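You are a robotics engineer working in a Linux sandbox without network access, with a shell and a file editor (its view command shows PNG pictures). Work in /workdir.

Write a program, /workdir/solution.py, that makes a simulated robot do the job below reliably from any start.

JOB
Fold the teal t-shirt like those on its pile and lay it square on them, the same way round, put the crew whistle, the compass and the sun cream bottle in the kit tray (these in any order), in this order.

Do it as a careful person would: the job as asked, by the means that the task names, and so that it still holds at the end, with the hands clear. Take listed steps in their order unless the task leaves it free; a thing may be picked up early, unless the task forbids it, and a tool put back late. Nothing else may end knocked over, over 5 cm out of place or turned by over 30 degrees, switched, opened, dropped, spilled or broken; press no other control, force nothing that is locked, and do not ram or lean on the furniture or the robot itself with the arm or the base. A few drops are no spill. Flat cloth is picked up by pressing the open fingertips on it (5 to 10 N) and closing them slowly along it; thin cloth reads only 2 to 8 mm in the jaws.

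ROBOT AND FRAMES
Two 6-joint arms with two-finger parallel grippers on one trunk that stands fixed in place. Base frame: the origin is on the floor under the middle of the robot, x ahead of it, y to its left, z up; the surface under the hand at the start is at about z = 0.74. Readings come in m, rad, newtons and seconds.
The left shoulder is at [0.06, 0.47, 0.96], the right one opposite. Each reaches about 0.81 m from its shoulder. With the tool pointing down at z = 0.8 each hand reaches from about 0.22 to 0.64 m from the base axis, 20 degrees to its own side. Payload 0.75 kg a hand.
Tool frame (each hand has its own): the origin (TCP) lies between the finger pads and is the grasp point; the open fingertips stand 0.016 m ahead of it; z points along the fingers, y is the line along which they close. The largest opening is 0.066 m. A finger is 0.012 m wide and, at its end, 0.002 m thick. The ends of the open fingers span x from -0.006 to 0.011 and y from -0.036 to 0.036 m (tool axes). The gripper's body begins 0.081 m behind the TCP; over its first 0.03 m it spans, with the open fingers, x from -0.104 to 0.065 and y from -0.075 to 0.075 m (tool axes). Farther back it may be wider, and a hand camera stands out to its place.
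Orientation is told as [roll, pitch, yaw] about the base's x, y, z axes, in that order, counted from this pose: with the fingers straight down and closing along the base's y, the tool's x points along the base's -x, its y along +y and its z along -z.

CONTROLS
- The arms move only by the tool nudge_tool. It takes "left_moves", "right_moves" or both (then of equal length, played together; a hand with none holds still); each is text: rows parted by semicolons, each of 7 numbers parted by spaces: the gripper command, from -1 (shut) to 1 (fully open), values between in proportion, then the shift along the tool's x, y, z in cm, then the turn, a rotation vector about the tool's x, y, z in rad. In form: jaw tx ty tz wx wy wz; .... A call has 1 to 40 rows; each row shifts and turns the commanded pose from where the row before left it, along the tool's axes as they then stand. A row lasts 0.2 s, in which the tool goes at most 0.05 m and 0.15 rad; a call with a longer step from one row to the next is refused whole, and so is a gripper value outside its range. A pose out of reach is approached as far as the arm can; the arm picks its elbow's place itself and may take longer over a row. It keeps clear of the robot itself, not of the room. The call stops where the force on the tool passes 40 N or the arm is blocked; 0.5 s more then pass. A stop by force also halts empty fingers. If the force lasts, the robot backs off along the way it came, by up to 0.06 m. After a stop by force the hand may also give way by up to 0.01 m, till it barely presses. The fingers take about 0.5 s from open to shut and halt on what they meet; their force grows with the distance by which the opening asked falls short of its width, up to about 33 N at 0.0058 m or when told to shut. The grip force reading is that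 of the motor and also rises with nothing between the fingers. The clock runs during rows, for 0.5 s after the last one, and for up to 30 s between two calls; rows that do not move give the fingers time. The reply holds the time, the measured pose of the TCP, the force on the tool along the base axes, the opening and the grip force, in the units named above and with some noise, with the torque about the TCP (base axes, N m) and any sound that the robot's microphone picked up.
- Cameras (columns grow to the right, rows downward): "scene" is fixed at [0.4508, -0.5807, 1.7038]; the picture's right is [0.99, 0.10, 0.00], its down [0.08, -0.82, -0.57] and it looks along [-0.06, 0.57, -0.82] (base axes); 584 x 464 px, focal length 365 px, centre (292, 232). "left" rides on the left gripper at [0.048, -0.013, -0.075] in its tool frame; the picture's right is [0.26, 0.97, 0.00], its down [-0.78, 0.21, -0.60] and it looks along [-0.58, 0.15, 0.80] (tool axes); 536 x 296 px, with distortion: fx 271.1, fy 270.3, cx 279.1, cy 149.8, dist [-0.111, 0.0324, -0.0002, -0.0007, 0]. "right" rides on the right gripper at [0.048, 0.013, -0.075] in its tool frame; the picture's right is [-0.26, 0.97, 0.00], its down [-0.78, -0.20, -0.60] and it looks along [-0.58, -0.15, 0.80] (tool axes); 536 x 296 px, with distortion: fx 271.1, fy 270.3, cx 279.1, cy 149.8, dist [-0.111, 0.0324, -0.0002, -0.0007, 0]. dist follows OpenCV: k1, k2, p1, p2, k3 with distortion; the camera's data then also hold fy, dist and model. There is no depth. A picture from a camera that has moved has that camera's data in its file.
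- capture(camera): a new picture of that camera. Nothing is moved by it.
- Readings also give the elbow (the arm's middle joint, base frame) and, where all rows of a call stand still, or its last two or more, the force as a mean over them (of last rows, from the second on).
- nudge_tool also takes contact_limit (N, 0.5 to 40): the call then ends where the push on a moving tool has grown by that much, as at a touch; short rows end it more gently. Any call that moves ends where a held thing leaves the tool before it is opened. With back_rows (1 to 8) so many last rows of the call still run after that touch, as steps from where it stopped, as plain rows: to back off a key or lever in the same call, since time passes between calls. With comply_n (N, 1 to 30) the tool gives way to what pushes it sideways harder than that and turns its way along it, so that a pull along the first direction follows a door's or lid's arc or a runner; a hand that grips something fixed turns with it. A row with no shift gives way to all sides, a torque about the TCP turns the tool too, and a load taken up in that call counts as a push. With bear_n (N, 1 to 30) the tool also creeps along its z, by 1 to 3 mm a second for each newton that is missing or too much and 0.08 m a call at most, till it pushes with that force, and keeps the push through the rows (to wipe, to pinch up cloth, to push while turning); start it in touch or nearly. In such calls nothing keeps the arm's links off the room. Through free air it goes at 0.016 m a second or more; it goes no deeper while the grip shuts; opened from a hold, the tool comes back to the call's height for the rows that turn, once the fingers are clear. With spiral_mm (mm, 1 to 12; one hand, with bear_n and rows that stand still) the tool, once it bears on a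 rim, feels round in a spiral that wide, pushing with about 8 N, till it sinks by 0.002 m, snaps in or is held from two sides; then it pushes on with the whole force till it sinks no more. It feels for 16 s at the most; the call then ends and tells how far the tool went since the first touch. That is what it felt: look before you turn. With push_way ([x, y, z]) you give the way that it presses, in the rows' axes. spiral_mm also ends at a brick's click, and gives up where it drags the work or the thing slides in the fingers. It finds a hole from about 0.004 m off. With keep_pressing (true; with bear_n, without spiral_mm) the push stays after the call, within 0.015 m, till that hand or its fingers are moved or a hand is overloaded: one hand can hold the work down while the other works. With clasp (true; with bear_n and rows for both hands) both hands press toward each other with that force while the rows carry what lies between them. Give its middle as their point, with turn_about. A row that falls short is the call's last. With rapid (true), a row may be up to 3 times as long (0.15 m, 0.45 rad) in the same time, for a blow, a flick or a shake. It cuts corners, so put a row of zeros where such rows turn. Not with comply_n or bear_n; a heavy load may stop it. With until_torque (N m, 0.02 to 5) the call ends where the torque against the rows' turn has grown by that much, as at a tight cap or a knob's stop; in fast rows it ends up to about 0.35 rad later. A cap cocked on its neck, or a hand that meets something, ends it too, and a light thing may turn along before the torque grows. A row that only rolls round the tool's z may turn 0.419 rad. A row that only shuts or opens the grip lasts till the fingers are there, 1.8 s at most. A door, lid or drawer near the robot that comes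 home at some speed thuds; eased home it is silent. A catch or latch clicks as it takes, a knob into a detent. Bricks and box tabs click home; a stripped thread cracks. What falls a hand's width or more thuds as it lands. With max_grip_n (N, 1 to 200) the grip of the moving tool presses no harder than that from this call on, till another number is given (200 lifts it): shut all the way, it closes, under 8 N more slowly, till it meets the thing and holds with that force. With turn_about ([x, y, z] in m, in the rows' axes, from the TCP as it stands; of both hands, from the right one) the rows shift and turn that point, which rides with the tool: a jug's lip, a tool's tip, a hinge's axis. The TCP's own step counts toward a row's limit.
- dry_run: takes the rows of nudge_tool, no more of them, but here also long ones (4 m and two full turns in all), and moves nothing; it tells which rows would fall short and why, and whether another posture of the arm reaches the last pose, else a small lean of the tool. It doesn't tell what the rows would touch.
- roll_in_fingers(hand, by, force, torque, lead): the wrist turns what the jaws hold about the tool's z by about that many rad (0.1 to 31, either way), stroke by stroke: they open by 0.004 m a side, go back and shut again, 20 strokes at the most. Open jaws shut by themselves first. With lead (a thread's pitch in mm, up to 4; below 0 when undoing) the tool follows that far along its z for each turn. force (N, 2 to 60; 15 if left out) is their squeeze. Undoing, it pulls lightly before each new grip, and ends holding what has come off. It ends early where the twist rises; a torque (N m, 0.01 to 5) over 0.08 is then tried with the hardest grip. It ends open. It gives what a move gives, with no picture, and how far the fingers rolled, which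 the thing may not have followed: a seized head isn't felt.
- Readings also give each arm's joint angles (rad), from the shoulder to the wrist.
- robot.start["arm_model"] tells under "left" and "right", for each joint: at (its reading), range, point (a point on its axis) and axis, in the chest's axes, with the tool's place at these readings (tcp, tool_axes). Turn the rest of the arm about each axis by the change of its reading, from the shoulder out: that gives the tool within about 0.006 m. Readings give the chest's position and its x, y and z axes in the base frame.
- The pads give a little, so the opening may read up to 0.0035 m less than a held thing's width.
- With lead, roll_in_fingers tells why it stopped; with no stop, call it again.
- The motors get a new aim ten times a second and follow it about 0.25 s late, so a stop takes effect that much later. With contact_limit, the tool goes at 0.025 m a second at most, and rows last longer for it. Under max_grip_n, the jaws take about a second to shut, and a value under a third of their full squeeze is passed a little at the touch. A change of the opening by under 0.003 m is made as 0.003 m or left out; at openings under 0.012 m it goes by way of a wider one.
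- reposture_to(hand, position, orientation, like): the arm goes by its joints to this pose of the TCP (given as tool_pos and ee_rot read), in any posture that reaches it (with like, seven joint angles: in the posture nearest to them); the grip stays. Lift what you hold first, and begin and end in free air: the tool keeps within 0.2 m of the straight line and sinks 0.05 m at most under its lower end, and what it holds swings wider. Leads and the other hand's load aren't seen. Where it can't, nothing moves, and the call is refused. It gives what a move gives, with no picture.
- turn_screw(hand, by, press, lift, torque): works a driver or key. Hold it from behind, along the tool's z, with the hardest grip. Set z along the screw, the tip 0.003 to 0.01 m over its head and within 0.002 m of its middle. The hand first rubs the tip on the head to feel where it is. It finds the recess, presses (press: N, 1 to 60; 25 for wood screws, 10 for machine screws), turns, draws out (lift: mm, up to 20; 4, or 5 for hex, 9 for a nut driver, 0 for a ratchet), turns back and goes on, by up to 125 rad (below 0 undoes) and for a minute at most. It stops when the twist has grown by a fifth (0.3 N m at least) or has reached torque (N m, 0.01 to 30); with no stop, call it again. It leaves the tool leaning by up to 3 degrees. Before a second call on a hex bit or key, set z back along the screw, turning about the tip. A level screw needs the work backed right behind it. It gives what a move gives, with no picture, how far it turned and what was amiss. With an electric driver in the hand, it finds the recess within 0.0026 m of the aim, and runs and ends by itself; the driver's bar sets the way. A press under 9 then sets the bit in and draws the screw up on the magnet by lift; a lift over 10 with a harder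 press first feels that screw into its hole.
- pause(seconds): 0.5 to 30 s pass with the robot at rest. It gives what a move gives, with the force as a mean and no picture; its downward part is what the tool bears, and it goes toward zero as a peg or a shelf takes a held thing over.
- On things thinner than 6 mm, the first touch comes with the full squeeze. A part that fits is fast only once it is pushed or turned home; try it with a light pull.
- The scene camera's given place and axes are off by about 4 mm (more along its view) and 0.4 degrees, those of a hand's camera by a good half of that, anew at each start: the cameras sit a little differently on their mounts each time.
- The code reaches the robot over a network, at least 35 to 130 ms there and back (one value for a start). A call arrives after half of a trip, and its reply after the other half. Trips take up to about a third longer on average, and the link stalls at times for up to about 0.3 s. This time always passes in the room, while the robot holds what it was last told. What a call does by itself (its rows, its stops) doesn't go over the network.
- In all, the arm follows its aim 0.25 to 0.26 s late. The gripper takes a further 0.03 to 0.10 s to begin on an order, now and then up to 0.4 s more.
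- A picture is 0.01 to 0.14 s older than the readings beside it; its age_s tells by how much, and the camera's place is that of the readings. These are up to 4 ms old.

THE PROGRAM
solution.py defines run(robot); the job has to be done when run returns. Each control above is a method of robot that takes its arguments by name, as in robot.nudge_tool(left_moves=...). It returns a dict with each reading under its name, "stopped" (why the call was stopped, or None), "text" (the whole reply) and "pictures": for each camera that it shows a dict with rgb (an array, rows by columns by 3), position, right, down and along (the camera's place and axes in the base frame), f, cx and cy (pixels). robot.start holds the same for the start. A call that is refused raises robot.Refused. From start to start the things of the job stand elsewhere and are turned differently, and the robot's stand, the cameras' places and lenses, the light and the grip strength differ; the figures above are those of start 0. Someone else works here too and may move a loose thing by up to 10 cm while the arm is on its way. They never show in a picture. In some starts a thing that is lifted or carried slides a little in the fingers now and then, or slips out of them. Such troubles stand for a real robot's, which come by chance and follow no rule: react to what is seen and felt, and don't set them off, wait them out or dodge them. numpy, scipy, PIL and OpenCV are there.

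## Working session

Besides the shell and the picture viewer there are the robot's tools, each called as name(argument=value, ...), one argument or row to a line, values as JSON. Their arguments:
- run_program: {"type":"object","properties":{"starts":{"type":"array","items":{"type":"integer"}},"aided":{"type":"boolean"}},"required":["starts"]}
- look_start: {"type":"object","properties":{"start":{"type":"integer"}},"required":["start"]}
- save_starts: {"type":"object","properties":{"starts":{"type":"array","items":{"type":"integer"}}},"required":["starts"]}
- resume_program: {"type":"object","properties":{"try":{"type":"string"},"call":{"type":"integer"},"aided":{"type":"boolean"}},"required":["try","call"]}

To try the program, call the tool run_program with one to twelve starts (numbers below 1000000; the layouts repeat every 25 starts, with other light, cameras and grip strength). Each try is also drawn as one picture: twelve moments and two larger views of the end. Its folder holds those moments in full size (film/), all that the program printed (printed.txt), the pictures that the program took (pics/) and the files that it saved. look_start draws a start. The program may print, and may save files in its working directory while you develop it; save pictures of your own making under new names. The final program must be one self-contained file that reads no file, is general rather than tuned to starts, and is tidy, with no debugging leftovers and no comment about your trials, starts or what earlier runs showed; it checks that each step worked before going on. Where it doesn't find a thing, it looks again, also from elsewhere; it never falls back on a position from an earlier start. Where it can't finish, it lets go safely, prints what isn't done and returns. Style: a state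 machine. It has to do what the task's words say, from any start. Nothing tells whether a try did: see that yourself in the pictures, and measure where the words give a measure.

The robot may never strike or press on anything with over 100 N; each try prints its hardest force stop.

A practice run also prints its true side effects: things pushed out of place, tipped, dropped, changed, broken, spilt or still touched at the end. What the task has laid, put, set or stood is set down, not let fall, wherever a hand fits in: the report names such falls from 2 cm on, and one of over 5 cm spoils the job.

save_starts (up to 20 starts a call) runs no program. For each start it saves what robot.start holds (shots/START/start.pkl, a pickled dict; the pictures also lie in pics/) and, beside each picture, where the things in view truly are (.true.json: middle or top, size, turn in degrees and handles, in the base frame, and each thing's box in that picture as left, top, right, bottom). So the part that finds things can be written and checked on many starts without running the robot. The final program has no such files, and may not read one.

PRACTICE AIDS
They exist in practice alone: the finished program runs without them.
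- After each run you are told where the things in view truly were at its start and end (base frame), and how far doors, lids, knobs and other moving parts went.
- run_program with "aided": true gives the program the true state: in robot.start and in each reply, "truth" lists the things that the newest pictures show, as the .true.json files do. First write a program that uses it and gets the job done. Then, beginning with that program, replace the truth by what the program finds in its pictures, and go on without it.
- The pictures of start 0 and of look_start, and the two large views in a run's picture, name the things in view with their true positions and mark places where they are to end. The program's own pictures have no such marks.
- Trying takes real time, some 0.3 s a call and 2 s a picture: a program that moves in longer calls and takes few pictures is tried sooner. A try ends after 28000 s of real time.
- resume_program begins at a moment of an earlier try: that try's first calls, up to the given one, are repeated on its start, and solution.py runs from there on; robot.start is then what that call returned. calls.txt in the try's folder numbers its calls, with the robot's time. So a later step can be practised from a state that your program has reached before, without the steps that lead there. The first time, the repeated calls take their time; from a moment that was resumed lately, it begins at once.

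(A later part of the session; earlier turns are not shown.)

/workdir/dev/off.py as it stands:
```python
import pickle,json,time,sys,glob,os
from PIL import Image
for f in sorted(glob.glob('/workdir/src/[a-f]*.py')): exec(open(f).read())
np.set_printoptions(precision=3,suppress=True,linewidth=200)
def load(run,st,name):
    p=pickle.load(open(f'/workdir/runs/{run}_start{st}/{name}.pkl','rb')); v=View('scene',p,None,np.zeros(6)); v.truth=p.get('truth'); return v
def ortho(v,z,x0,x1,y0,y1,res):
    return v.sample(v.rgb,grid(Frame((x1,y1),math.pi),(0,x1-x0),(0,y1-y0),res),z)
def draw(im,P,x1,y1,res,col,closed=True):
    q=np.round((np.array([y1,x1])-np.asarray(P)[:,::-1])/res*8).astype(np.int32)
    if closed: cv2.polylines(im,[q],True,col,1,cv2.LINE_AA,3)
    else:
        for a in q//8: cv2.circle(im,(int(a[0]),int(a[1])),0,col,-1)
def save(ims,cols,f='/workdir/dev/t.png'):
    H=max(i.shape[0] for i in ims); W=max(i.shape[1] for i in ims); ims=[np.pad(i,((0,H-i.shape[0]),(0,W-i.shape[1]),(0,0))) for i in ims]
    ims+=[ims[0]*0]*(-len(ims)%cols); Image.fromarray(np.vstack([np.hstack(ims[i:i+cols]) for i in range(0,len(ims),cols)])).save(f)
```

View /workdir/runs/047_start745/film.png

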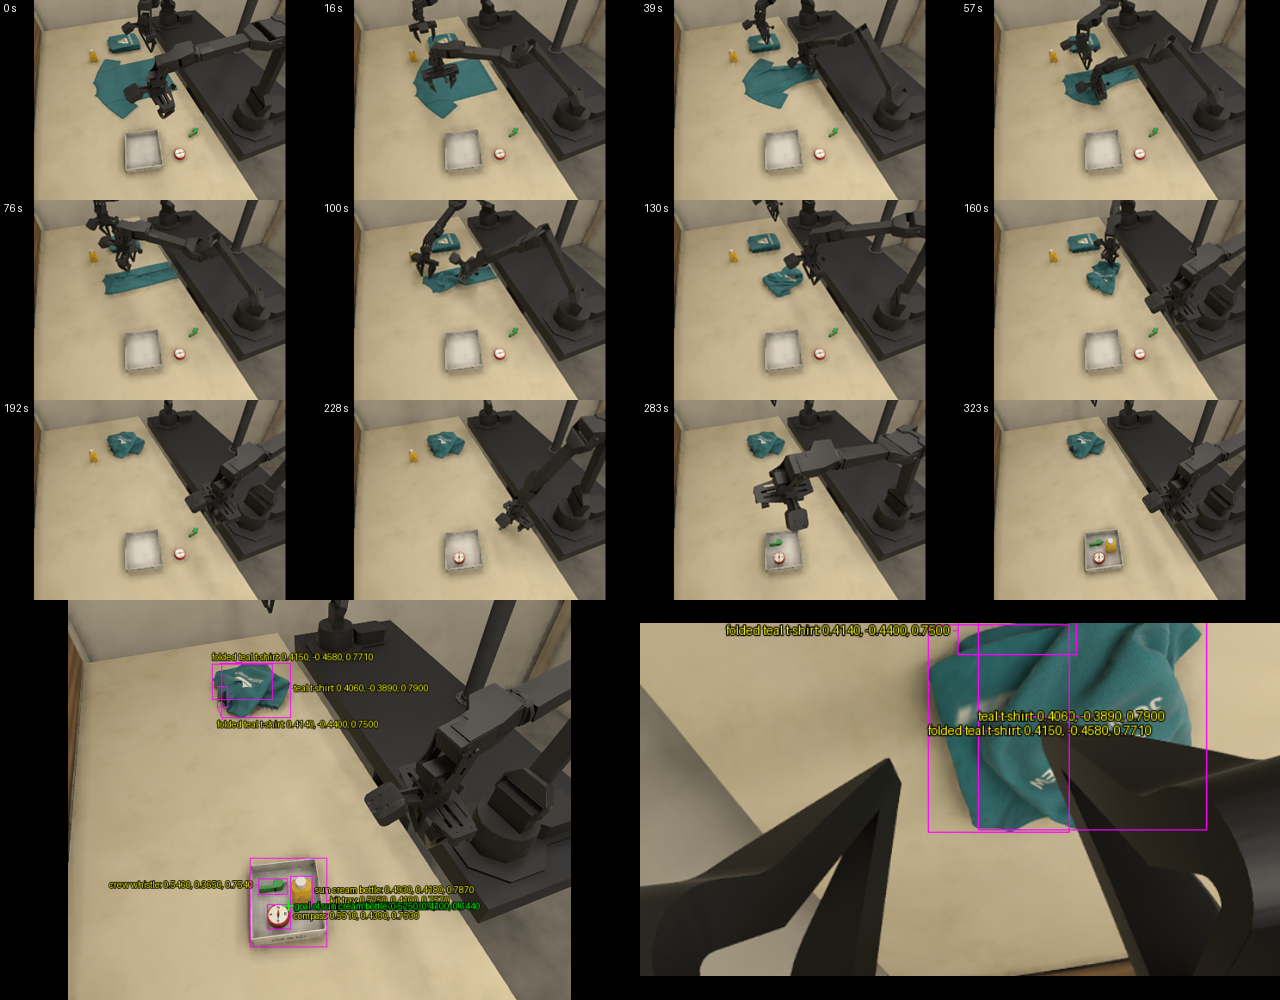

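```bash
cd /workdir && sed -n '1,/STATE check_packet/p' runs/047_start745/log.txt | cut -c1-240; ls runs/047_start745 | tr '\n' ' '; cat dev/show.py
```

```text
STATE find_shirt c0
park       c1 t=4/4 l [0.3   0.5   0.979] e=[-0.  0. -1.] yaw=0.0 tilt=0 F=[ 4.  0. -0.] gap=0.0349
park       c1 t=4/4 r [ 0.296 -0.501  0.981] e=[-4. -1.  1.] yaw=0.0 tilt=0 F=[ 5. -0.  2.] gap=0.0349
   pic find_shirt_s0 c2
   calibrate (0.226,-0.046,-0.00) {'scene': 0.96, 'left': 0.0, 'right': 0.0}
calibratio c3 t=8/10 l [0.301 0.105 0.856] e=[ 1.  0. -4.] yaw=1.6 tilt=0 F=[1. 0. 2.] gap=0.0659
calibratio c3 t=8/10 r [ 0.303 -0.195  0.861] e=[3. 1. 1.] yaw=-1.6 tilt=0 F=[2. 1. 2.] gap=0.0659
   pic find_shirt_l0 c4
   pic find_shirt_r0 c5
calibratio c6 t=9/14 l [0.396 0.073 0.883] e=[ 0. -1.  3.] yaw=1.6 tilt=0 F=[-5.  6. -0.] gap=0.0659
calibratio c6 t=9/14 r [ 0.397 -0.166  0.878] e=[ 1. -0. -2.] yaw=-1.6 tilt=0 F=[-5. -4. -0.] gap=0.0659
   pic find_shirt_l1 c7
   pic find_shirt_r1 c8
calibratio c9 t=13/20 l [0.416 0.124 0.858] e=[-0.  0. -2.] yaw=-0.0 tilt=0 F=[ 7. -7. -0.] gap=0.0659
calibratio c9 t=13/20 r [ 0.414 -0.216  0.858] e=[-1.  0. -2.] yaw=-0.0 tilt=0 F=[ 5.  4. -1.] gap=0.0659
   pic find_shirt_l2 c10
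   pic find_shirt_r2 c11
calibratio c12 t=16/26 l [0.536 0.164 0.891] e=[-0. -0.  1.] yaw=-1.6 tilt=1 F=[-10.   6.  -1.] gap=0.0659
calibratio c12 t=16/26 r [ 0.537 -0.257  0.891] e=[ 1. -0.  1.] yaw=1.6 tilt=0 F=[-9. -3. -1.] gap=0.0659
   pic find_shirt_l3 c13
   pic find_shirt_r3 c14
   calibrate (0.230,-0.051,-0.00) {'scene': 0.96, 'left': 0.99, 'right': 1.0}
   find_thing find_shirt_s0 kit tra (0.525,0.396,1.40) shape0 fit=0.91 view=1.00
   find_thing find_shirt_s0 compass (0.383,0.475,0.00) shape0 fit=0.84 view=1.00
   find_thing find_shirt_s0 whistle (0.263,0.391,0.17) shape0 fit=0.82 view=1.00
   find_thing find_shirt_s0 sun cre (0.639,-0.346,3.05) shape0 fit=0.93 view=1.00
STATE fold_hem c14
hover      c15 t=22/35 l [0.263 0.111 0.791] e=[ 0.  2. -1.] yaw=-0.0 tilt=16 F=[ 1. -0.  3.] gap=0.0371
hover      c15 t=22/35 r [ 0.261 -0.211  0.789] e=[-0.  0. -3.] yaw=-0.0 tilt=16 F=[0. 0. 2.] gap=0.0364
press_and_ c18 t=23/36 l [0.262 0.111 0.759] e=[-1.  2.  1.] yaw=-0.0 tilt=16 F=[ 2. -1.  2.] gap=0.0371
press_and_ c18 t=23/36 r [ 0.261 -0.211  0.76 ] e=[-1. -0.  2.] yaw=-0.0 tilt=16 F=[1. 1. 2.] gap=0.0364
press_and_ c19 t=24/44 l [0.264 0.104 0.741] e=[ 1. -5.  2.] yaw=-0.0 tilt=16 F=[-3.  4.  3.] gap=0.0367
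press_and_ c19 t=24/44 r [ 0.262 -0.212  0.741] e=[ 0. -0. -1.] yaw=-0.0 tilt=16 F=[1. 0. 3.] gap=0.0364
press_and_ c20 t=25/59 l [0.265 0.102 0.74 ] e=[ 2. -7.  5.] yaw=-0.0 tilt=16 F=[-3.  7.  9.] gap=0.0367
press_and_ c20 t=25/59 r [ 0.262 -0.211  0.74 ] e=[0. 0. 2.] yaw=-0.0 tilt=16 F=[-1. -1.  9.] gap=0.036
press_and_ c21 t=26/76 l [0.265 0.101 0.74 ] e=[ 3. -8.  7.] yaw=-0.0 tilt=16 F=[-3.  6. 11.] gap=0.0364
press_and_ c21 t=26/76 r [ 0.261 -0.211  0.74 ] e=[0. 0. 3.] yaw=-0.0 tilt=16 F=[-1. -4. 12.] gap=0.0356
press_and_ c22 t=27/107 l [0.267 0.083 0.741] e=[ 5. -7.  9.] yaw=-0.0 tilt=15 F=[-3.  7. 14.] gap=0.0029
press_and_ c22 t=27/107 r [ 0.266 -0.189  0.74 ] e=[5. 4. 5.] yaw=-0.0 tilt=16 F=[-3. -7. 16.] gap=0.0032
   press_and_close PINCH fold_hem {'l': 0.0029, 'r': 0.0032}
draw       c23 t=29/159 l [0.224 0.083 0.748] e=[ 0. -3. -0.] yaw=-0.0 tilt=16 F=[ 4. -5. -4.] gap=0.0025
draw       c23 t=29/159 r [ 0.223 -0.191  0.747] e=[ 0.  1. -1.] yaw=-0.0 tilt=16 F=[ 4.  4. -3.] gap=0.0032
draw       c24 t=31/249 r [ 0.219 -0.085  0.761] e=[0. 1. 0.] yaw=-0.0 tilt=16 F=[-2. -5.  1.] gap=0.0032
fold_over  c26 t=34/301 r [ 0.219 -0.075  0.873] e=[0. 1. 3.] yaw=-0.0 tilt=16 F=[-0. -1. -3.] gap=0.05
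fold_hem_c c27 t=36/335 r [ 0.424 -0.253  0.868] e=[-2. -1. -2.] yaw=-0.0 tilt=0 F=[-5. -4.  0.] gap=0.041
draw       c28 t=38/373 l [ 0.219 -0.017  0.762] e=[-0. -1.  1.] yaw=-0.0 tilt=16 F=[-3.  7.  1.] gap=0.0025
fold_over  c30 t=41/406 l [ 0.219 -0.028  0.868] e=[ 0. -1. -2.] yaw=-0.0 tilt=16 F=[-0.  0. -3.] gap=0.0504
fold_hem_c c31 t=43/409 l [0.428 0.148 0.87 ] e=[-0.  0. -0.] yaw=-0.0 tilt=0 F=[ 6. -6. -0.] gap=0.0414
STATE fold_sleeves c31
hover      c32 t=44/411 l [0.464 0.147 0.793] e=[ 3. -1.  3.] yaw=-0.0 tilt=2 F=[-6.  4.  2.] gap=0.0353
hover      c32 t=44/411 r [ 0.46  -0.254  0.791] e=[ 1. -1.  1.] yaw=-0.0 tilt=1 F=[-6. -3.  2.] gap=0.0353
   pic fold_sleeves_l0 c33
   pic fold_sleeves_r0 c34
press_and_ c35 t=46/415 l [0.448 0.144 0.753] e=[-4.  3. -3.] yaw=-0.0 tilt=1 F=[-0.  1.  2.] gap=0.0353
press_and_ c35 t=46/415 r [ 0.451 -0.253  0.756] e=[-1. -0.  0.] yaw=-0.0 tilt=1 F=[2. 1. 2.] gap=0.0353
press_and_ c36 t=47/426 l [0.454 0.139 0.742] e=[ 3. -2.  4.] yaw=-0.0 tilt=2 F=[-4.  4.  4.] gap=0.0353
press_and_ c36 t=47/426 r [ 0.451 -0.252  0.74 ] e=[-1. -0.  1.] yaw=-0.0 tilt=1 F=[-1. -1.  7.] gap=0.0353
press_and_ c37 t=48/440 l [0.455 0.138 0.741] e=[ 4. -3.  7.] yaw=-0.0 tilt=2 F=[-6.  5.  7.] gap=0.0356
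press_and_ c37 t=48/440 r [ 0.452 -0.252  0.74 ] e=[-0.  0.  2.] yaw=-0.0 tilt=1 F=[-2. -2. 10.] gap=0.0349
press_and_ c38 t=49/456 l [0.456 0.138 0.741] e=[ 5. -3.  9.] yaw=-0.0 tilt=2 F=[-6.  5.  8.] gap=0.0356
press_and_ c39 t=50/492 l [0.459 0.122 0.741] e=[ 8. -1. 11.] yaw=-0.0 tilt=2 F=[-6.  7.  9.] gap=0.0036
press_and_ c39 t=50/492 r [ 0.457 -0.233  0.74 ] e=[5. 1. 4.] yaw=-0.0 tilt=2 F=[-5. -5.  6.] gap=0.0025
   press_and_close PINCH fold_sleeves {'l': 0.0036, 'r': 0.0025}
draw       c40 t=54/587 r [ 0.489 -0.025  0.765] e=[ 2. -1.  4.] yaw=-0.0 tilt=7 F=[-6. -7.  1.] gap=0.0025
fold_over  c42 t=57/636 r [ 0.487 -0.014  0.868] e=[-1.  0. -2.] yaw=-0.0 tilt=12 F=[ 3.  4. -2.] gap=0.05
fold_sleev c43 t=60/673 r [ 0.347 -0.289  0.899] e=[ 1.  2. -1.] yaw=-0.6 tilt=0 F=[4. 3. 0.] gap=0.041
draw       c44 t=63/733 l [ 0.487 -0.08   0.763] e=[-0.  1.  2.] yaw=-0.0 tilt=30 F=[ 2. -2.  2.] gap=0.0032
fold_over  c46 t=66/794 l [ 0.488 -0.09   0.874] e=[-0.  0.  4.] yaw=-0.0 tilt=35 F=[ 4. -4. -2.] gap=0.0497
fold_sleev c47 t=69/806 l [0.351 0.19  0.9  ] e=[ 3.  1. -0.] yaw=0.6 tilt=0 F=[ 4. -4. -0.] gap=0.0407
STATE check_sleeves c47
look_down  c48 t=72/812 l [0.48  0.093 0.953] e=[-0. -1.  3.] yaw=-0.6 tilt=11 F=[ 1. -1. -1.] gap=0.0659
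   pic check_sleeves_l0 c49
look_down  c50 t=76/818 r [ 0.5   -0.173  0.95 ] e=[ 0. -1.  0.] yaw=0.6 tilt=9 F=[8. 5. 1.] gap=0.0641
   pic check_sleeves_r0 c51
STATE fold_in_half c51
hover      c52 t=80/824 l [0.609 0.002 0.805] e=[-3. -1. -2.] yaw=-0.8 tilt=38 F=[-4.  4.  2.] gap=0.0508
hover      c52 t=80/824 r [ 0.588 -0.131  0.801] e=[-4. -3. -4.] yaw=0.8 tilt=25 F=[2. 1. 2.] gap=0.0526
press_and_ c53 t=81/833 l [0.609 0.006 0.768] e=[-2.  4. -5.] yaw=-0.8 tilt=38 F=[ 2. -3.  1.] gap=0.0508
press_and_ c53 t=81/833 r [ 0.594 -0.127  0.774] e=[2. 1. 3.] yaw=0.8 tilt=26 F=[-4. -2.  1.] gap=0.0526
press_and_ c54 t=83/879 l [ 0.616 -0.004  0.748] e=[ 5. -6. 17.] yaw=-0.8 tilt=56 F=[1. 1. 9.] gap=0.0508
press_and_ c54 t=83/879 r [ 0.598 -0.126  0.745] e=[ 6.  2. 11.] yaw=0.8 tilt=27 F=[-6. -3.  9.] gap=0.05
      ! left hand out of reach, approached as far as the arm can: row 1 (row 1: the arm can't take that pose from this posture; short by 0.002 m and 0.122 rad)
press_and_ c55 t=84/902 l [ 0.616 -0.004  0.748] e=[ 5. -6. 25.] yaw=-0.8 tilt=57 F=[0. 2. 9.] gap=0.0508
press_and_ c55 t=84/902 r [ 0.598 -0.126  0.745] e=[ 6.  2. 17.] yaw=0.8 tilt=27 F=[-5. -3.  8.] gap=0.05
      ! left hand out of reach, approached as far as the arm can: row 33 (row 33: the arm would meet the robot's body; short by 0.017 m and 0.035 rad)
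press_and_ c56 t=92/1116 l [-0.178 -0.071  1.045] e=[-789.  -73.  329.] yaw=-0.8 tilt=89 F=[2. 5. 2.] gap=0.0508
press_and_ c56 t=92/1116 r [ 0.6   -0.123  0.743] e=[ 8.  5. 22.] yaw=0.8 tilt=28 F=[-1. -2. 22.] gap=0.05
      ! left hand out of reach, approached as far as the arm can: row 15 (row 15: the arm can't take that pose from this posture; short by 0.003 m and 0.122 rad)
press_and_ c58 t=105/1414 l [ 0.597 -0.021  0.749] e=[-14. -23.  49.] yaw=-0.8 tilt=57 F=[-2. -3. 19.] gap=0.0511
      ! left hand out of reach, approached as far as the arm can: row 1 (row 1: joint 2 at its end (1 is at the shoulder); short by 0.013 m and 0.122 rad)
press_and_ c59 t=106/1436 l [ 0.596 -0.02   0.748] e=[ 3. -4. 50.] yaw=-0.8 tilt=56 F=[-4. -2. 23.] gap=0.0511
press_and_ c59 t=106/1436 r [ 0.601 -0.124  0.743] e=[ 26. -14.  24.] yaw=0.8 tilt=28 F=[-4. -2. 21.] gap=0.05
   press_and_close PINCH fold_in_half {'l': 0.0511, 'r': 0.05}
      ! left hand out of reach, approached as far as the arm can: row 1 (row 1: joint 2 at its end (1 is at the shoulder); short by 0.011 m and 0.087 rad)
pinch_up   c60 t=108/1471 l [ 0.598 -0.018  0.75 ] e=[-13. -21. -15.] yaw=-0.8 tilt=56 F=[-5. -3. 23.] gap=0.0266
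pinch_up   c60 t=108/1471 r [ 0.596 -0.118  0.745] e=[  3.  10. -19.] yaw=0.8 tilt=28 F=[ 4.  4. 17.] gap=0.0245
hover      c61 t=109/1510 l [0.606 0.024 0.746] e=[ -5.  21. -60.] yaw=-0.8 tilt=33 F=[-10.   8.   4.] gap=0.0522
hover      c61 t=109/1510 r [ 0.579 -0.142  0.762] e=[-13. -14. -43.] yaw=0.8 tilt=21 F=[-1. -0. -4.] gap=0.0511
   pic fold_in_half_l0 c62
   pic fold_in_half_r0 c63
press_and_ c64 t=111/1541 l [0.601 0.032 0.768] e=[ 1.  3. -5.] yaw=-0.8 tilt=34 F=[10. -8. -3.] gap=0.0518
press_and_ c64 t=111/1541 r [ 0.621 -0.132  0.774] e=[ 1. -0.  2.] yaw=0.8 tilt=26 F=[-10.  -5.   0.] gap=0.0511
press_and_ c65 t=113/1569 l [0.602 0.026 0.745] e=[ 2. -3. 13.] yaw=-0.8 tilt=36 F=[1. 1. 9.] gap=0.0518
press_and_ c65 t=113/1569 r [ 0.623 -0.129  0.743] e=[ 4.  2. 10.] yaw=0.8 tilt=27 F=[-16.  -9.  12.] gap=0.0508
press_and_ c66 t=113/1590 l [0.605 0.025 0.745] e=[ 4. -4. 19.] yaw=-0.8 tilt=38 F=[-2.  3. 19.] gap=0.0518
press_and_ c67 t=114/1610 r [ 0.625 -0.13   0.743] e=[ 6.  1. 15.] yaw=0.8 tilt=27 F=[-10.  -6.  13.] gap=0.0508
press_and_ c68 t=117/1669 l [0.595 0.013 0.747] e=[13.  2. 24.] yaw=-0.8 tilt=38 F=[ 2.  2. 14.] gap=0.0068
press_and_ c68 t=117/1669 r [ 0.61  -0.112  0.744] e=[ 9.  1. 19.] yaw=0.8 tilt=28 F=[10.  3.  4.] gap=0.005
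   press_and_close PINCH fold_in_half {'l': 0.0068, 'r': 0.005}
draw       c69 t=122/1786 l [0.308 0.02  0.775] e=[-1.  1. -0.] yaw=-1.7 tilt=24 F=[ 2. -1.  3.] gap=0.004
draw       c69 t=122/1786 r [ 0.309 -0.119  0.776] e=[0. 0. 1.] yaw=1.7 tilt=24 F=[ 1. -0.  3.] gap=0.0029
let_go     c71 t=125/1844 l [0.275 0.015 0.865] e=[ 1. -4.  4.] yaw=-1.7 tilt=24 F=[ 2. -2. -2.] gap=0.0248
let_go     c71 t=125/1844 r [ 0.275 -0.116  0.864] e=[1. 3. 3.] yaw=1.7 tilt=25 F=[-0.  0. -3.] gap=0.0248
fold_in_ha c72 t=130/1855 l [0.342 0.249 0.952] e=[2. 0. 2.] yaw=0.0 tilt=0 F=[ 0. -1. -4.] gap=0.041
fold_in_ha c72 t=130/1855 r [ 0.337 -0.353  0.95 ] e=[-3. -2.  0.] yaw=0.0 tilt=0 F=[ 0. -0. -4.] gap=0.04
STATE check_packet c72
calls.txt check_packet_r0.pkl check_packet_r1.pkl check_packet_r2.pkl check_packet_r3.pkl check_packet_r4.pkl check_packet_state.pk check_sleeves_l0.pkl check_sleeves_r0.pkl check_sleeves_state.pk check_stack_r0.pkl check_stack_r1.pkl check_stack_state.pk check_tray_l0.pkl check_tray_l1.pkl check_tray_l2.pkl check_tray_l3.pkl check_tray_l4.pkl check_tray_state.pk errors.pkl film film.png find_shirt_l0.pkl find_shirt_l1.pkl find_shirt_l2.pkl find_shirt_l3.pkl find_shirt_r0.pkl find_shirt_r1.pkl find_shirt_r2.pkl find_shirt_r3.pkl find_shirt_s0.pkl find_shirt_state.pk find_thing_l0.pkl find_thing_l1.pkl find_thing_l2.pkl find_thing_r0.pkl find_thing_r1.pkl find_thing_state.pk fold_hem_state.pk fold_in_half_l0.pkl fold_in_half_r0.pkl fold_in_half_state.pk fold_sleeves_l0.pkl fold_sleeves_r0.pkl fold_sleeves_state.pk log.txt pass_on_state.pk pick_up_l0.pkl pick_up_l1.pkl pick_up_l2.pkl pick_up_l3.pkl pick_up_r0.pkl pick_up_state.pk pics printed.txt put_in_tray_state.pk solution.py stack_state.pk swing_state.pk """show.py run starts cols name:x:y:half:z ...  (z<0: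 crop of the raw picture round the point at |z|)"""
exec(open('/workdir/dev/off.py').read())
run,sts,cols=sys.argv[1],sys.argv[2].split(','),int(sys.argv[3]); N=int(os.environ.get('N',300)); ims=[]
for st in sts:
  r=run
  if '/' in st: r,st=st.split('/')
  for spec in sys.argv[4:]:
    n,*a=spec.split(':')
    try: v=load(r,st,n)
    except Exception: ims.append(np.zeros((N,N,3),np.uint8)); continue
    if not a: im=cv2.resize(v.rgb,(N,N*v.rgb.shape[0]//v.rgb.shape[1]),interpolation=cv2.INTER_AREA)
    else:
        if a[0]=='p':
            T=max([t for t in json.load(open(f'/workdir/shots/{int(st)%25}/pics/000_right.true.json'))['things']+json.load(open(f'/workdir/shots/{int(st)%25}/pics/000_scene.true.json'))['things'] if t['name']=='folded teal t-shirt' and 'centre' in t] or [dict(centre=[0.305,-0.382,0] if int(st)%25==18 else [0.416,-0.439,0],yaw=-89 if int(st)%25==18 else -93)],key=lambda t:t['centre'][2]); a=T['centre'][:2]+a[1:]
        elif a[0]=='c':
            T=None; c=cloth_and_table(v)[0]; c=cv2.erode(c,square(15)); k,lab,stats,cen=cv2.connectedComponentsWithStats(c); i=1+np.argmin(np.linalg.norm(cen[1:]-(279,120),axis=1)/np.sqrt(stats[1:,4])); a=list(v.on_level([cen[i]],0.755)[0])+a[1:]
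        else: T=None
        x,y,h,z=map(float,a)
        if z>0:
            im=ortho(v,z,x-h,x+h,y-h,y+h,2*h/N)[:N,:N].copy()
            if T: draw(im,Frame(T['centre'][:2],math.radians(T['yaw']+90)).world(rectangle(-0.1145,0.1145,0.0945)),x+h,y+h,2*h/N,(255,60,60))
        else:
            P=np.array([x,y,-z]); p=v.project(P); w=h*v.lens[0,0]/np.linalg.norm(P-v.position); s=N/(2*w)
            im=cv2.warpAffine(v.rgb,np.array([[s,0,N/2-s*p[0]],[0,s,N/2-s*p[1]]]),(N,N),flags=cv2.INTER_CUBIC)
    im=np.clip(im*1.25,0,255).astype(np.uint8); cv2.putText(im,f'{st} {n}',(2,12),0,0.45,(0,0,255),1); ims.append(im)
save(ims,cols)
```

```bash
cd /workdir && cat src/a_*.py
```

```text
"""Folds the teal t-shirt onto its pile, then packs the compass, the whistle and the sun cream in the kit tray.

The shirt lies face down with its collar away from the robot. Its outline first serves to calibrate the cameras and
the arms. Its sides are then folded in and its shoulders brought over to the hem, and the packet is swung round on
the table and drawn onto the pile. The small things are found by colour and silhouette; one that the tray's hand
cannot reach is passed on by way of the middle of the table.
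"""
import math
from collections import Counter

import cv2
import numpy as np
from scipy.spatial.transform import Rotation

TABLE = 0.74
FINGERTIP = 0.016                      # fingertips ahead of the TCP
OPEN = 0.066
HANDS = ('left', 'right')
SIDE = {'left': 1, 'right': -1}
DOWN = np.diag([-1.0, 1.0, -1.0])      # the tool's axes with the fingers straight down


class Failed(Exception):
    """A step cannot be done."""


# ---------------------------------------------------------------- geometry

def turn(vector):
    return cv2.Rodrigues(np.asarray(vector, float))[0]


def turn_of(matrix):
    return Rotation.from_matrix(matrix).as_rotvec()


def heading(angle):
    return np.array([math.cos(angle), math.sin(angle)])


def wrap(angle, period=2 * math.pi):
    return (angle + period / 2) % period - period / 2


def unit(vectors):
    return vectors / (np.linalg.norm(vectors, axis=-1, keepdims=True) + 1e-12)


def tool_axes(yaw, lean):
    return turn([lean[1], -lean[0], 0.0]) @ turn([0.0, 0.0, yaw]) @ DOWN


class Frame:
    """A frame on the table: u runs along its heading, v to the left of that."""

    def __init__(self, origin, angle):
        self.origin, self.angle = np.array(origin, float), float(angle)
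        self.u, self.v = heading(angle), heading(angle + math.pi / 2)

    def at(self, u, v):
        return self.origin + u * self.u + v * self.v

    def world(self, points):
        return self.origin + np.asarray(points) @ np.array([self.u, self.v])

    def local(self, points):
        return (np.asarray(points)[..., :2] - self.origin) @ np.array([self.u, self.v]).T

    def moved(self, u=0.0, v=0.0, angle=0.0):
        return Frame(self.at(u, v), self.angle + angle)


class Pose:
    """A hand's aim: the point between its fingertips, its yaw, where its fingers lean to (rad) and its gap."""

    def __init__(self, xy, z, yaw=0.0, lean=(0.0, 0.0), gap=0.0):
        self.xy, self.z, self.yaw, self.lean, self.gap = np.array(xy, float), z, yaw, np.array(lean, float), gap

    @property
    def point(self):
        return np.r_[self.xy, self.z]

    @property
    def axes(self):
        return tool_axes(self.yaw, self.lean)

    def but(self, by=(0.0, 0.0), up=0.0, **changes):
        pose = Pose(**{**vars(self), **changes})
        pose.xy += by
        pose.z += up
        return pose

    def shifted(self, vector):
        """The pose shifted along the tool's own axes."""
        x, y, z = self.axes @ vector
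        return self.but(by=(x, y), up=z)

    def toward(self, other, part):
        return Pose(**{name: mine + (vars(other)[name] - mine) * part for name, mine in vars(self).items()})


# ---------------------------------------------------------------- arms

class Arm:
    """One arm's kinematics. It turns poses into rows, allowing for the joints' offsets, friction and sag."""

    JOINTS = [0, 1, 3, 4, 5, 6]

    def __init__(self, name, start):
        model, chest = start['arm_model'][name], np.array(start['chest position'])
        self.name, self.side = name, SIDE[name]
        self.home_angles = np.array(model['at'])[self.JOINTS]
        self.pivots = np.array(model['point'])[self.JOINTS] + chest
        self.joint_axes = unit(np.array(model['axis'])[self.JOINTS])
        self.home_tcp = np.array(model['tcp']) + chest
        self.home_axes = Rotation.from_matrix(np.array(model['tool_axes']).T).as_matrix()
        self.shoulder = self.pivots[1]
        self.offsets = np.zeros(6)     # true joint angles less their readings
        self.play = np.zeros(6)        # which way each joint last moved, -1 to 1
        self.read(start)
        self.goal = Pose(self.tip[:2], self.tip[2], gap=self.gap if self.gap > 0.012 else 0.0)
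        self.stand()

    def read(self, reply):
        self.readings = np.array(reply[self.name + '_joint angles'])[self.JOINTS]
        self.force = np.array(reply.get(self.name + '_mean force', reply[self.name + '_force']))
        self.gap = reply[self.name + '_finger_gap']
        self.told_tcp = np.array(reply[self.name + '_tool_pos'])
        self.told_axes = Rotation.from_euler('xyz', reply[self.name + '_ee_rot']).as_matrix() @ DOWN
        tcp, self.axes, _ = self.forward(self.readings + self.offsets)
        self.tip = tcp + FINGERTIP * self.axes[:, 2]

    def forward(self, angles):
        """The TCP, the tool's axes and the Jacobian."""
        rotation, shift, axes, pivots = np.eye(3), np.zeros(3), [], []
        for axis, pivot, angle in zip(self.joint_axes, self.pivots, angles - self.home_angles):
            axes.append(rotation @ axis)
            pivots.append(rotation @ pivot + shift)
            step = turn(axis * angle)
            shift, rotation = shift + rotation @ (pivot - step @ pivot), rotation @ step
        tcp, axes = rotation @ self.home_tcp + shift, np.array(axes)
        return tcp, rotation @ self.home_axes, np.vstack([np.cross(axes, tcp - np.array(pivots)).T, axes.T])

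    def inverse(self, tcp, axes, angles):
        for _ in range(20):
            at, now, jacobian = self.forward(angles)
            error = np.r_[tcp - at, turn_of(axes @ now.T)]
            if np.abs(error).max() < 2e-5:
                break
            angles = angles + np.linalg.solve(jacobian.T @ jacobian + 1e-5 * np.eye(6), jacobian.T @ error)
        return angles

    def radius(self, xy):
        return float(np.linalg.norm(xy[:2] - self.shoulder[:2]))

    def give(self, xy):
        """How far the hand yields for each newton that it presses down with."""
        return self.radius(xy) ** 2 / 360

    def margins(self, tip, axes):
        """The reach that the arm has to spare, and how far its wrist is from the straight posture where it would flip."""
        upper, fore, hand = 0.3059, 0.3, 0.2 + FINGERTIP
        wrist = tip - hand * axes[:, 2] - self.shoulder
        span = np.linalg.norm(wrist)
        rise = math.asin(wrist[2] / span)
        raised = math.acos(np.clip((upper ** 2 + span ** 2 - fore ** 2) / (2 * upper * span), -1, 1))
        fore_dip = math.asin(upper / fore * min(0.98, math.sin(raised))) - rise
        bend = math.atan2(-axes[2, 2], axes[:2, 2] @ unit(wrist[:2])) - fore_dip
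        return min(0.592 - span, 0.1 * (rise + raised - 0.21)), bend - 0.22

    def leaning(self, pose):
        """The pose with the fingers leant outward or inward as far as the arm needs."""
        outward = unit(pose.xy - self.shoulder[:2])

        def margins(tilt):
            return self.margins(pose.point, tool_axes(pose.yaw, pose.lean + outward * tilt))

        which = int(margins(0.0)[0] >= 0)
        step, bad, good = (0.1, -0.1)[which], 0.0, 0.0
        while margins(good)[which] < 0 and abs(good) < 0.9:
            bad, good = good, good + step
        while abs(good - bad) > 1e-3:
            middle = (bad + good) / 2
            bad, good = (middle, good) if margins(middle)[which] < 0 else (bad, middle)
        return pose.but(lean=pose.lean + outward * good)

    def place(self, pose):
        """The TCP and the tool's axes for a pose."""
        axes = self.leaning(pose).axes
        return pose.point - FINGERTIP * axes[:, 2], axes

    def friction(self, xy):
        return np.array([0.0032, 0.011 + 0.018 * self.radius(xy), 0.0105, 0.0025, 0.0045, 0.004])

    def command_for(self, xy):
        sag = np.array([0.0, 0.048 * self.radius(xy), 0.008, 0.0, 0.0, 0.0])
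        return self.forward(self.angles - self.offsets + self.friction(xy) * self.play - sag)[:2]

    def settle(self):
        """Takes the command to be the one under which the arm would rest where it is."""
        self.angles = self.readings + self.offsets
        self.command = self.command_for(self.tip)

    def stand(self):
        """Makes the present pose the goal, as after a stop."""
        self.play[:] = 0
        self.settle()
        lean = unit(self.axes[:2, 2]) * math.acos(min(1.0, -self.axes[2, 2]))
        level = tool_axes(0.0, lean).T @ self.axes
        yaw = self.goal.yaw + wrap(-math.atan2(level[1, 0], level[0, 0]) - self.goal.yaw)
        self.goal = Pose(self.tip[:2], self.tip[2], yaw, lean, self.goal.gap)

    def steps_to(self, pose, step):
        places = [self.place(self.goal.toward(pose, part)) for part in np.linspace(0, 1, 7)]
        longest = max(max(np.linalg.norm(b[0] - a[0]) / step, np.linalg.norm(turn_of(a[1].T @ b[1])) / 0.13)
                      for a, b in zip(places, places[1:]))
        return max(1, math.ceil(6 * longest))

    def aim(self, pose):
        angles = self.inverse(*self.place(pose), self.angles)
        self.play = np.clip(self.play + (angles - self.angles) / (0.3 * self.friction(pose.xy)), -1, 1)
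        self.angles, self.goal = angles, pose
        return self.command_for(pose.xy)

    def rows_needed(self, command):
        return max(1, math.ceil(max(np.linalg.norm(command[0] - self.command[0]) / 0.0495,
                                    np.linalg.norm(turn_of(self.command[1].T @ command[1])) / 0.149)))

    def rows(self, command, count):
        tcp, axes = self.command
        shift, spin = (command[0] - tcp) / count, turn_of(axes.T @ command[1]) / count
        self.command = command
        jaw = np.clip(2 * self.goal.gap / OPEN - 1, -1, 1)
        return ['%.3f %.4f %.4f %.4f %.5f %.5f %.5f' % (jaw, *(100 * shift @ axes @ turn(spin * i)), *spin)
                for i in range(count)]


# ---------------------------------------------------------------- pictures

class View:
    """A picture and the place of its camera. A hand's camera is placed through the joint readings."""

    def __init__(self, camera, picture, arm, errors):
        self.camera, self.rgb, self.arm = camera, np.asarray(picture['rgb']), arm
        self.lens = np.array([[picture['f'], 0, picture['cx']],
                              [0, picture.get('fy', picture['f']), picture['cy']], [0, 0, 1.0]])
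        self.distortion = np.array(picture.get('dist', np.zeros(5)), float)
        self.mount = np.array(picture['position'])
        self.mount_axes = np.array([picture['right'], picture['down'], picture['along']]).T
        if arm:
            self.readings = arm.readings
            self.mount = arm.told_axes.T @ (self.mount - arm.told_tcp)
            self.mount_axes = arm.told_axes.T @ self.mount_axes
        self.position, self.axes = self.placed(errors)

    def placed(self, errors):
        """The camera's place and axes, given its mount's turn and shift and, on a hand, the joints' offsets."""
        position, axes = self.mount + errors[3:6], turn(errors[:3]) @ self.mount_axes
        if not self.arm:
            return position, axes
        tcp, tool, _ = self.arm.forward(self.readings + errors[6:])
        return tcp + tool @ position, tool @ axes

    def rays(self, pixels):
        """Directions in the camera's own axes."""
        pixels = np.asarray(pixels, float).reshape(-1, 1, 2) + 0.5
        flat = cv2.undistortPoints(pixels, self.lens, self.distortion).reshape(-1, 2)
        return np.c_[flat, np.ones(len(flat))]

    def on_level(self, pixels, z):
        return meet_level(self.position, self.rays(pixels) @ self.axes.T, z)

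    def project(self, points):
        """Pixels; those of points far outside the field of view are put off the picture."""
        seen = (np.asarray(points, float) - self.position) @ self.axes
        depth = np.maximum(seen[..., 2], 1e-4)
        x, y = np.clip(seen[..., 0] / depth, -2, 2), np.clip(seen[..., 1] / depth, -2, 2)
        k1, k2, p1, p2, k3 = self.distortion
        r2 = x * x + y * y
        gain = np.where(r2 < 2.5, 1 + r2 * (k1 + r2 * (k2 + r2 * k3)), 1.0)
        x, y = x * gain + 2 * p1 * x * y + p2 * (r2 + 2 * x * x), y * gain + p1 * (r2 + 2 * y * y) + 2 * p2 * x * y
        return np.stack([x, y], -1) * self.lens.diagonal()[:2] + self.lens[:2, 2] - 0.5

    def sample(self, image, xy, z):
        """The image's values at a grid of places on a level; 0 where they are out of view."""
        pixels = self.project(np.dstack([xy, np.full(xy.shape[:2], z)])).astype(np.float32)
        return cv2.remap(image, pixels[..., 0], pixels[..., 1], cv2.INTER_LINEAR)


def meet_level(position, rays, z):
    return position[:2] + rays[:, :2] * ((z - position[2]) / np.minimum(rays[:, 2], -1e-3))[:, None]


def grid(frame, u_range, v_range, cell):
    u, v = np.meshgrid(np.arange(*u_range, cell), np.arange(*v_range, cell), indexing='ij')
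    return frame.world(np.dstack([u, v]))


def square(size):
    return np.ones((size, size), np.uint8)


# ---------------------------------------------------------------- the robot

class Rig:
    """Moves the hands through poses and takes pictures."""

    def __init__(self, robot):
        self.robot = robot
        self.arms = {hand: Arm(hand, robot.start) for hand in HANDS}
        self.errors = {'scene': np.zeros(6), 'left': np.zeros(12), 'right': np.zeros(12)}
        self.reply = robot.start

    def take(self, reply):
        for arm in self.arms.values():
            arm.read(reply)
        self.reply = reply
        return reply

    def correct(self, errors):
        self.errors = errors
        for hand, arm in self.arms.items():
            arm.offsets = errors[hand][6:]
            arm.read(self.reply)
            arm.settle()
            arm.goal = arm.goal.but(xy=arm.tip[:2], z=arm.tip[2])

    def look(self, camera):
        picture = self.robot.capture(camera=camera)['pictures'][camera]
        return View(camera, picture, self.arms.get(camera), self.errors[camera])

    def move(self, paths, step=0.04, loaded=False, may_stop=False, **options):
        """Takes each hand through its list of poses, in time with the other. False if it stopped and may."""
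        arms = [self.arms[hand] for hand in paths]
        rows = {hand: [] for hand in paths}
        for i in range(max(map(len, paths.values()))):
            legs = [(arm, arm.goal, path[min(i, len(path) - 1)]) for arm, path in zip(arms, paths.values())]
            steps = max(arm.steps_to(end, step) for arm, _, end in legs)
            for j in range(1, steps + 1):
                commands = [arm.aim(begin.toward(end, j / steps)) for arm, begin, end in legs]
                count = max(arm.rows_needed(command) for arm, command in zip(arms, commands))
                for arm, command in zip(arms, commands):
                    rows[arm.name] += arm.rows(command, count)
        stopped = short = None
        for i in range(0, len(rows[arms[0].name]), 40):
            moves = {hand + '_moves': '; '.join(rows[hand][i:i + 40]) for hand in paths}
            try:
                reply = self.take(self.robot.nudge_tool(**moves, **options))
                stopped, short = reply['stopped'], 'out of reach' in reply['text']
            except self.robot.Refused as refusal:
                stopped = str(refusal)
            if stopped or short:
                break
        for arm in arms:
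            if stopped or short:
                arm.stand()
            elif not loaded:
                arm.settle()
        if stopped and not may_stop:
            raise Failed('a move was stopped: ' + stopped)
        return not (stopped or short)

    def lower(self, hand, z):
        """Lowers a hand to a height, or till it touches. Short plain steps tell the joints' friction from a touch."""
        arm = self.arms[hand]
        for _ in range(3):
            self.move({hand: [arm.goal.but(z=max(z, arm.tip[2] - 0.003))]}, may_stop=True)
            if arm.force[2] > 12:
                break
            below = arm.goal.but(xy=arm.tip[:2], z=z)
            if self.move({hand: [below]}, step=0.005, may_stop=True, contact_limit=11) or arm.tip[2] < z + 0.006:
                break

    def grip(self, hands, gap):
        """Opens or shuts the fingers, and waits till they are there."""
        for hand in hands:
            self.arms[hand].goal = self.arms[hand].goal.but(gap=gap)
        self.take(self.robot.nudge_tool(**{hand + '_moves': '%.3f 0 0 0 0 0 0' % min(1, 2 * gap / OPEN - 1) for hand in hands}))

    def clears_body(self, hand, pose):
        """Whether the controller would take the hand straight to the pose."""
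        arm = self.arms[hand]
        tcp, axes = arm.forward(arm.inverse(*arm.place(pose), arm.angles) - arm.offsets)[:2]
        row = '%.3f %.3f %.3f %.3f %.4f %.4f %.4f' % (2 * pose.gap / OPEN - 1, *(100 * (tcp - arm.told_tcp) @ arm.told_axes),
                                                      *turn_of(arm.told_axes.T @ axes))
        return 'body' not in self.robot.dry_run(**{hand + '_moves': row})['text']

    def nearer_hand(self, xy):
        return min(HANDS, key=lambda hand: self.arms[hand].radius(xy))

    def look_down(self, hand, xy, z, yaw=None):
        """A picture of a place on the table from a hand's camera at about this height, between the open fingers."""
        arm = self.arms[hand]
        yaw = arm.side * math.pi / 2 if yaw is None else yaw
        camera, sight = np.array([0.048, -0.013 * arm.side, -0.075 - FINGERTIP]), (-0.44, 0.143 * arm.side, 1.0)
        pose = Pose(xy, z - 0.1, yaw, -0.41 * heading(yaw) - 0.13 * arm.side * heading(yaw + math.pi / 2), OPEN)
        for _ in range(8):
            axes = arm.place(pose)[1]
            pose = pose.but(by=0.4 * (xy - meet_level(pose.point + axes @ camera, (axes @ sight)[None], TABLE)[0]))
        self.move({hand: [arm.goal.but(z=max(0.92, arm.goal.z)), pose]})
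        return self.look(hand)

    def park(self, hands=HANDS):
        """Lifts the hands and takes them to their own sides."""
        paths = {}
        for hand in hands:
            goal, parked = self.arms[hand].goal, Pose((0.30, 0.5 * SIDE[hand]), 0.98, gap=0.036)
            if np.linalg.norm(goal.point - parked.point) > 0.01:
                paths[hand] = [goal.but(z=max(0.92, goal.z)), parked]
        if paths:
            self.move(paths)

    def make_room(self, hand):
        """Parks the other hand if it is near the middle of the table."""
        self.park([other for other in HANDS if other != hand and self.arms[other].goal.xy[1] * SIDE[other] < 0.3])

    def let_go_safely(self):
        """Lowers whatever a hand holds till it touches, opens the hand and lifts it."""
        for hand, arm in self.arms.items():
            arm.stand()
            if arm.goal.gap == 0 and arm.gap > 0.001 and arm.tip[2] > TABLE + 0.025:
                self.lower(hand, TABLE + 0.008)
            self.grip([hand], min(OPEN, max(0.036, arm.gap + 0.012)))
            self.move({hand: [arm.goal.but(z=max(0.92, arm.goal.z))]}, may_stop=True)
```

```bash
cd /workdir && N=380 python dev/show.py 047 745,039/520,047/730 4 check_sleeves_l0:0.58:-0.05:0.16:0.745 check_sleeves_r0:0.58:-0.05:0.16:0.745 check_sleeves_l0 check_sleeves_r0; grep -h -A7 "STATE fold_in_half" runs/03[0-9]_start*{20,45,70,95}/log.txt runs/04*_start*{20,45,70,95}/log.txt runs/04*_start*{18,43,68,93}/log.txt 2>/dev/null | grep " l " | cut -c1-140; for d in runs/0[34]*; do [ -f $d/log.txt ] && grep -l "out of reach" $d/log.txt; done
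```

```text
hover      c50 t=77/424 l [0.596 0.03  0.806] e=[-2. -2. -0.] yaw=-0.8 tilt=33 F=[-0. -1.  2.] gap=0.0504
press_and_ c51 t=78/425 l [0.597 0.032 0.773] e=[-1.  1.  1.] yaw=-0.8 tilt=33 F=[ 2. -1.  1.] gap=0.0504
press_and_ c52 t=79/436 l [0.604 0.026 0.747] e=[ 6. -5. 16.] yaw=-0.8 tilt=35 F=[-9.  7. 11.] gap=0.0506
hover      c51 t=74/402 l [0.601 0.014 0.803] e=[-3.  1. -3.] yaw=-0.8 tilt=37 F=[ 2. -0.  2.] gap=0.0509
press_and_ c52 t=74/403 l [0.604 0.012 0.775] e=[ 1. -1.  3.] yaw=-0.8 tilt=38 F=[-8.  7.  2.] gap=0.0509
press_and_ c53 t=76/414 l [0.609 0.009 0.744] e=[ 6. -4. 13.] yaw=-0.8 tilt=42 F=[ 5. -3. 12.] gap=0.0511
hover      c50 t=75/1025 l [0.597 0.014 0.802] e=[-4.  1. -4.] yaw=-0.8 tilt=37 F=[ 2. -2.  2.] gap=0.0507
press_and_ c51 t=76/1026 l [0.603 0.012 0.775] e=[ 2. -1.  3.] yaw=-0.8 tilt=38 F=[-8.  6.  2.] gap=0.0507
press_and_ c52 t=77/1056 l [0.606 0.008 0.747] e=[ 5. -5. 16.] yaw=-0.8 tilt=41 F=[ 5. -4. 13.] gap=0.0507
hover      c52 t=80/824 l [0.609 0.002 0.805] e=[-3. -1. -2.] yaw=-0.8 tilt=38 F=[-4.  4.  2.] gap=0.0508
press_and_ c53 t=81/833 l [0.609 0.006 0.768] e=[-2.  4. -5.] yaw=-0.8 tilt=38 F=[ 2. -3.  1.] gap=0.0508
press_and_ c54 t=83/879 l [ 0.616 -0.004  0.748] e=[ 5. -6. 17.] yaw=-0.8 tilt=56 F=[1. 1. 9.] gap=0.0508
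hover      c49 t=73/842 l [0.582 0.084 0.797] e=[-6.  5. -8.] yaw=-0.8 tilt=25 F=[ 1. -0.  2.] gap=0.05
press_and_ c50 t=74/844 l [0.591 0.074 0.774] e=[ 3. -4.  3.] yaw=-0.8 tilt=26 F=[-4.  2.  1.] gap=0.05
press_and_ c51 t=76/868 l [0.593 0.076 0.748] e=[ 5. -2. 16.] yaw=-0.8 tilt=27 F=[-8.  6. 10.] gap=0.05
press_and_ c52 t=77/886 l [0.594 0.075 0.746] e=[ 6. -3. 19.] yaw=-0.8 tilt=28 F=[-3.  2. 10.] gap=0.0502
runs/030_start104/log.txt
runs/040_start601/log.txt
runs/041_start650/log.txt
runs/046_start701/log.txt
runs/047_start745/log.txt
```

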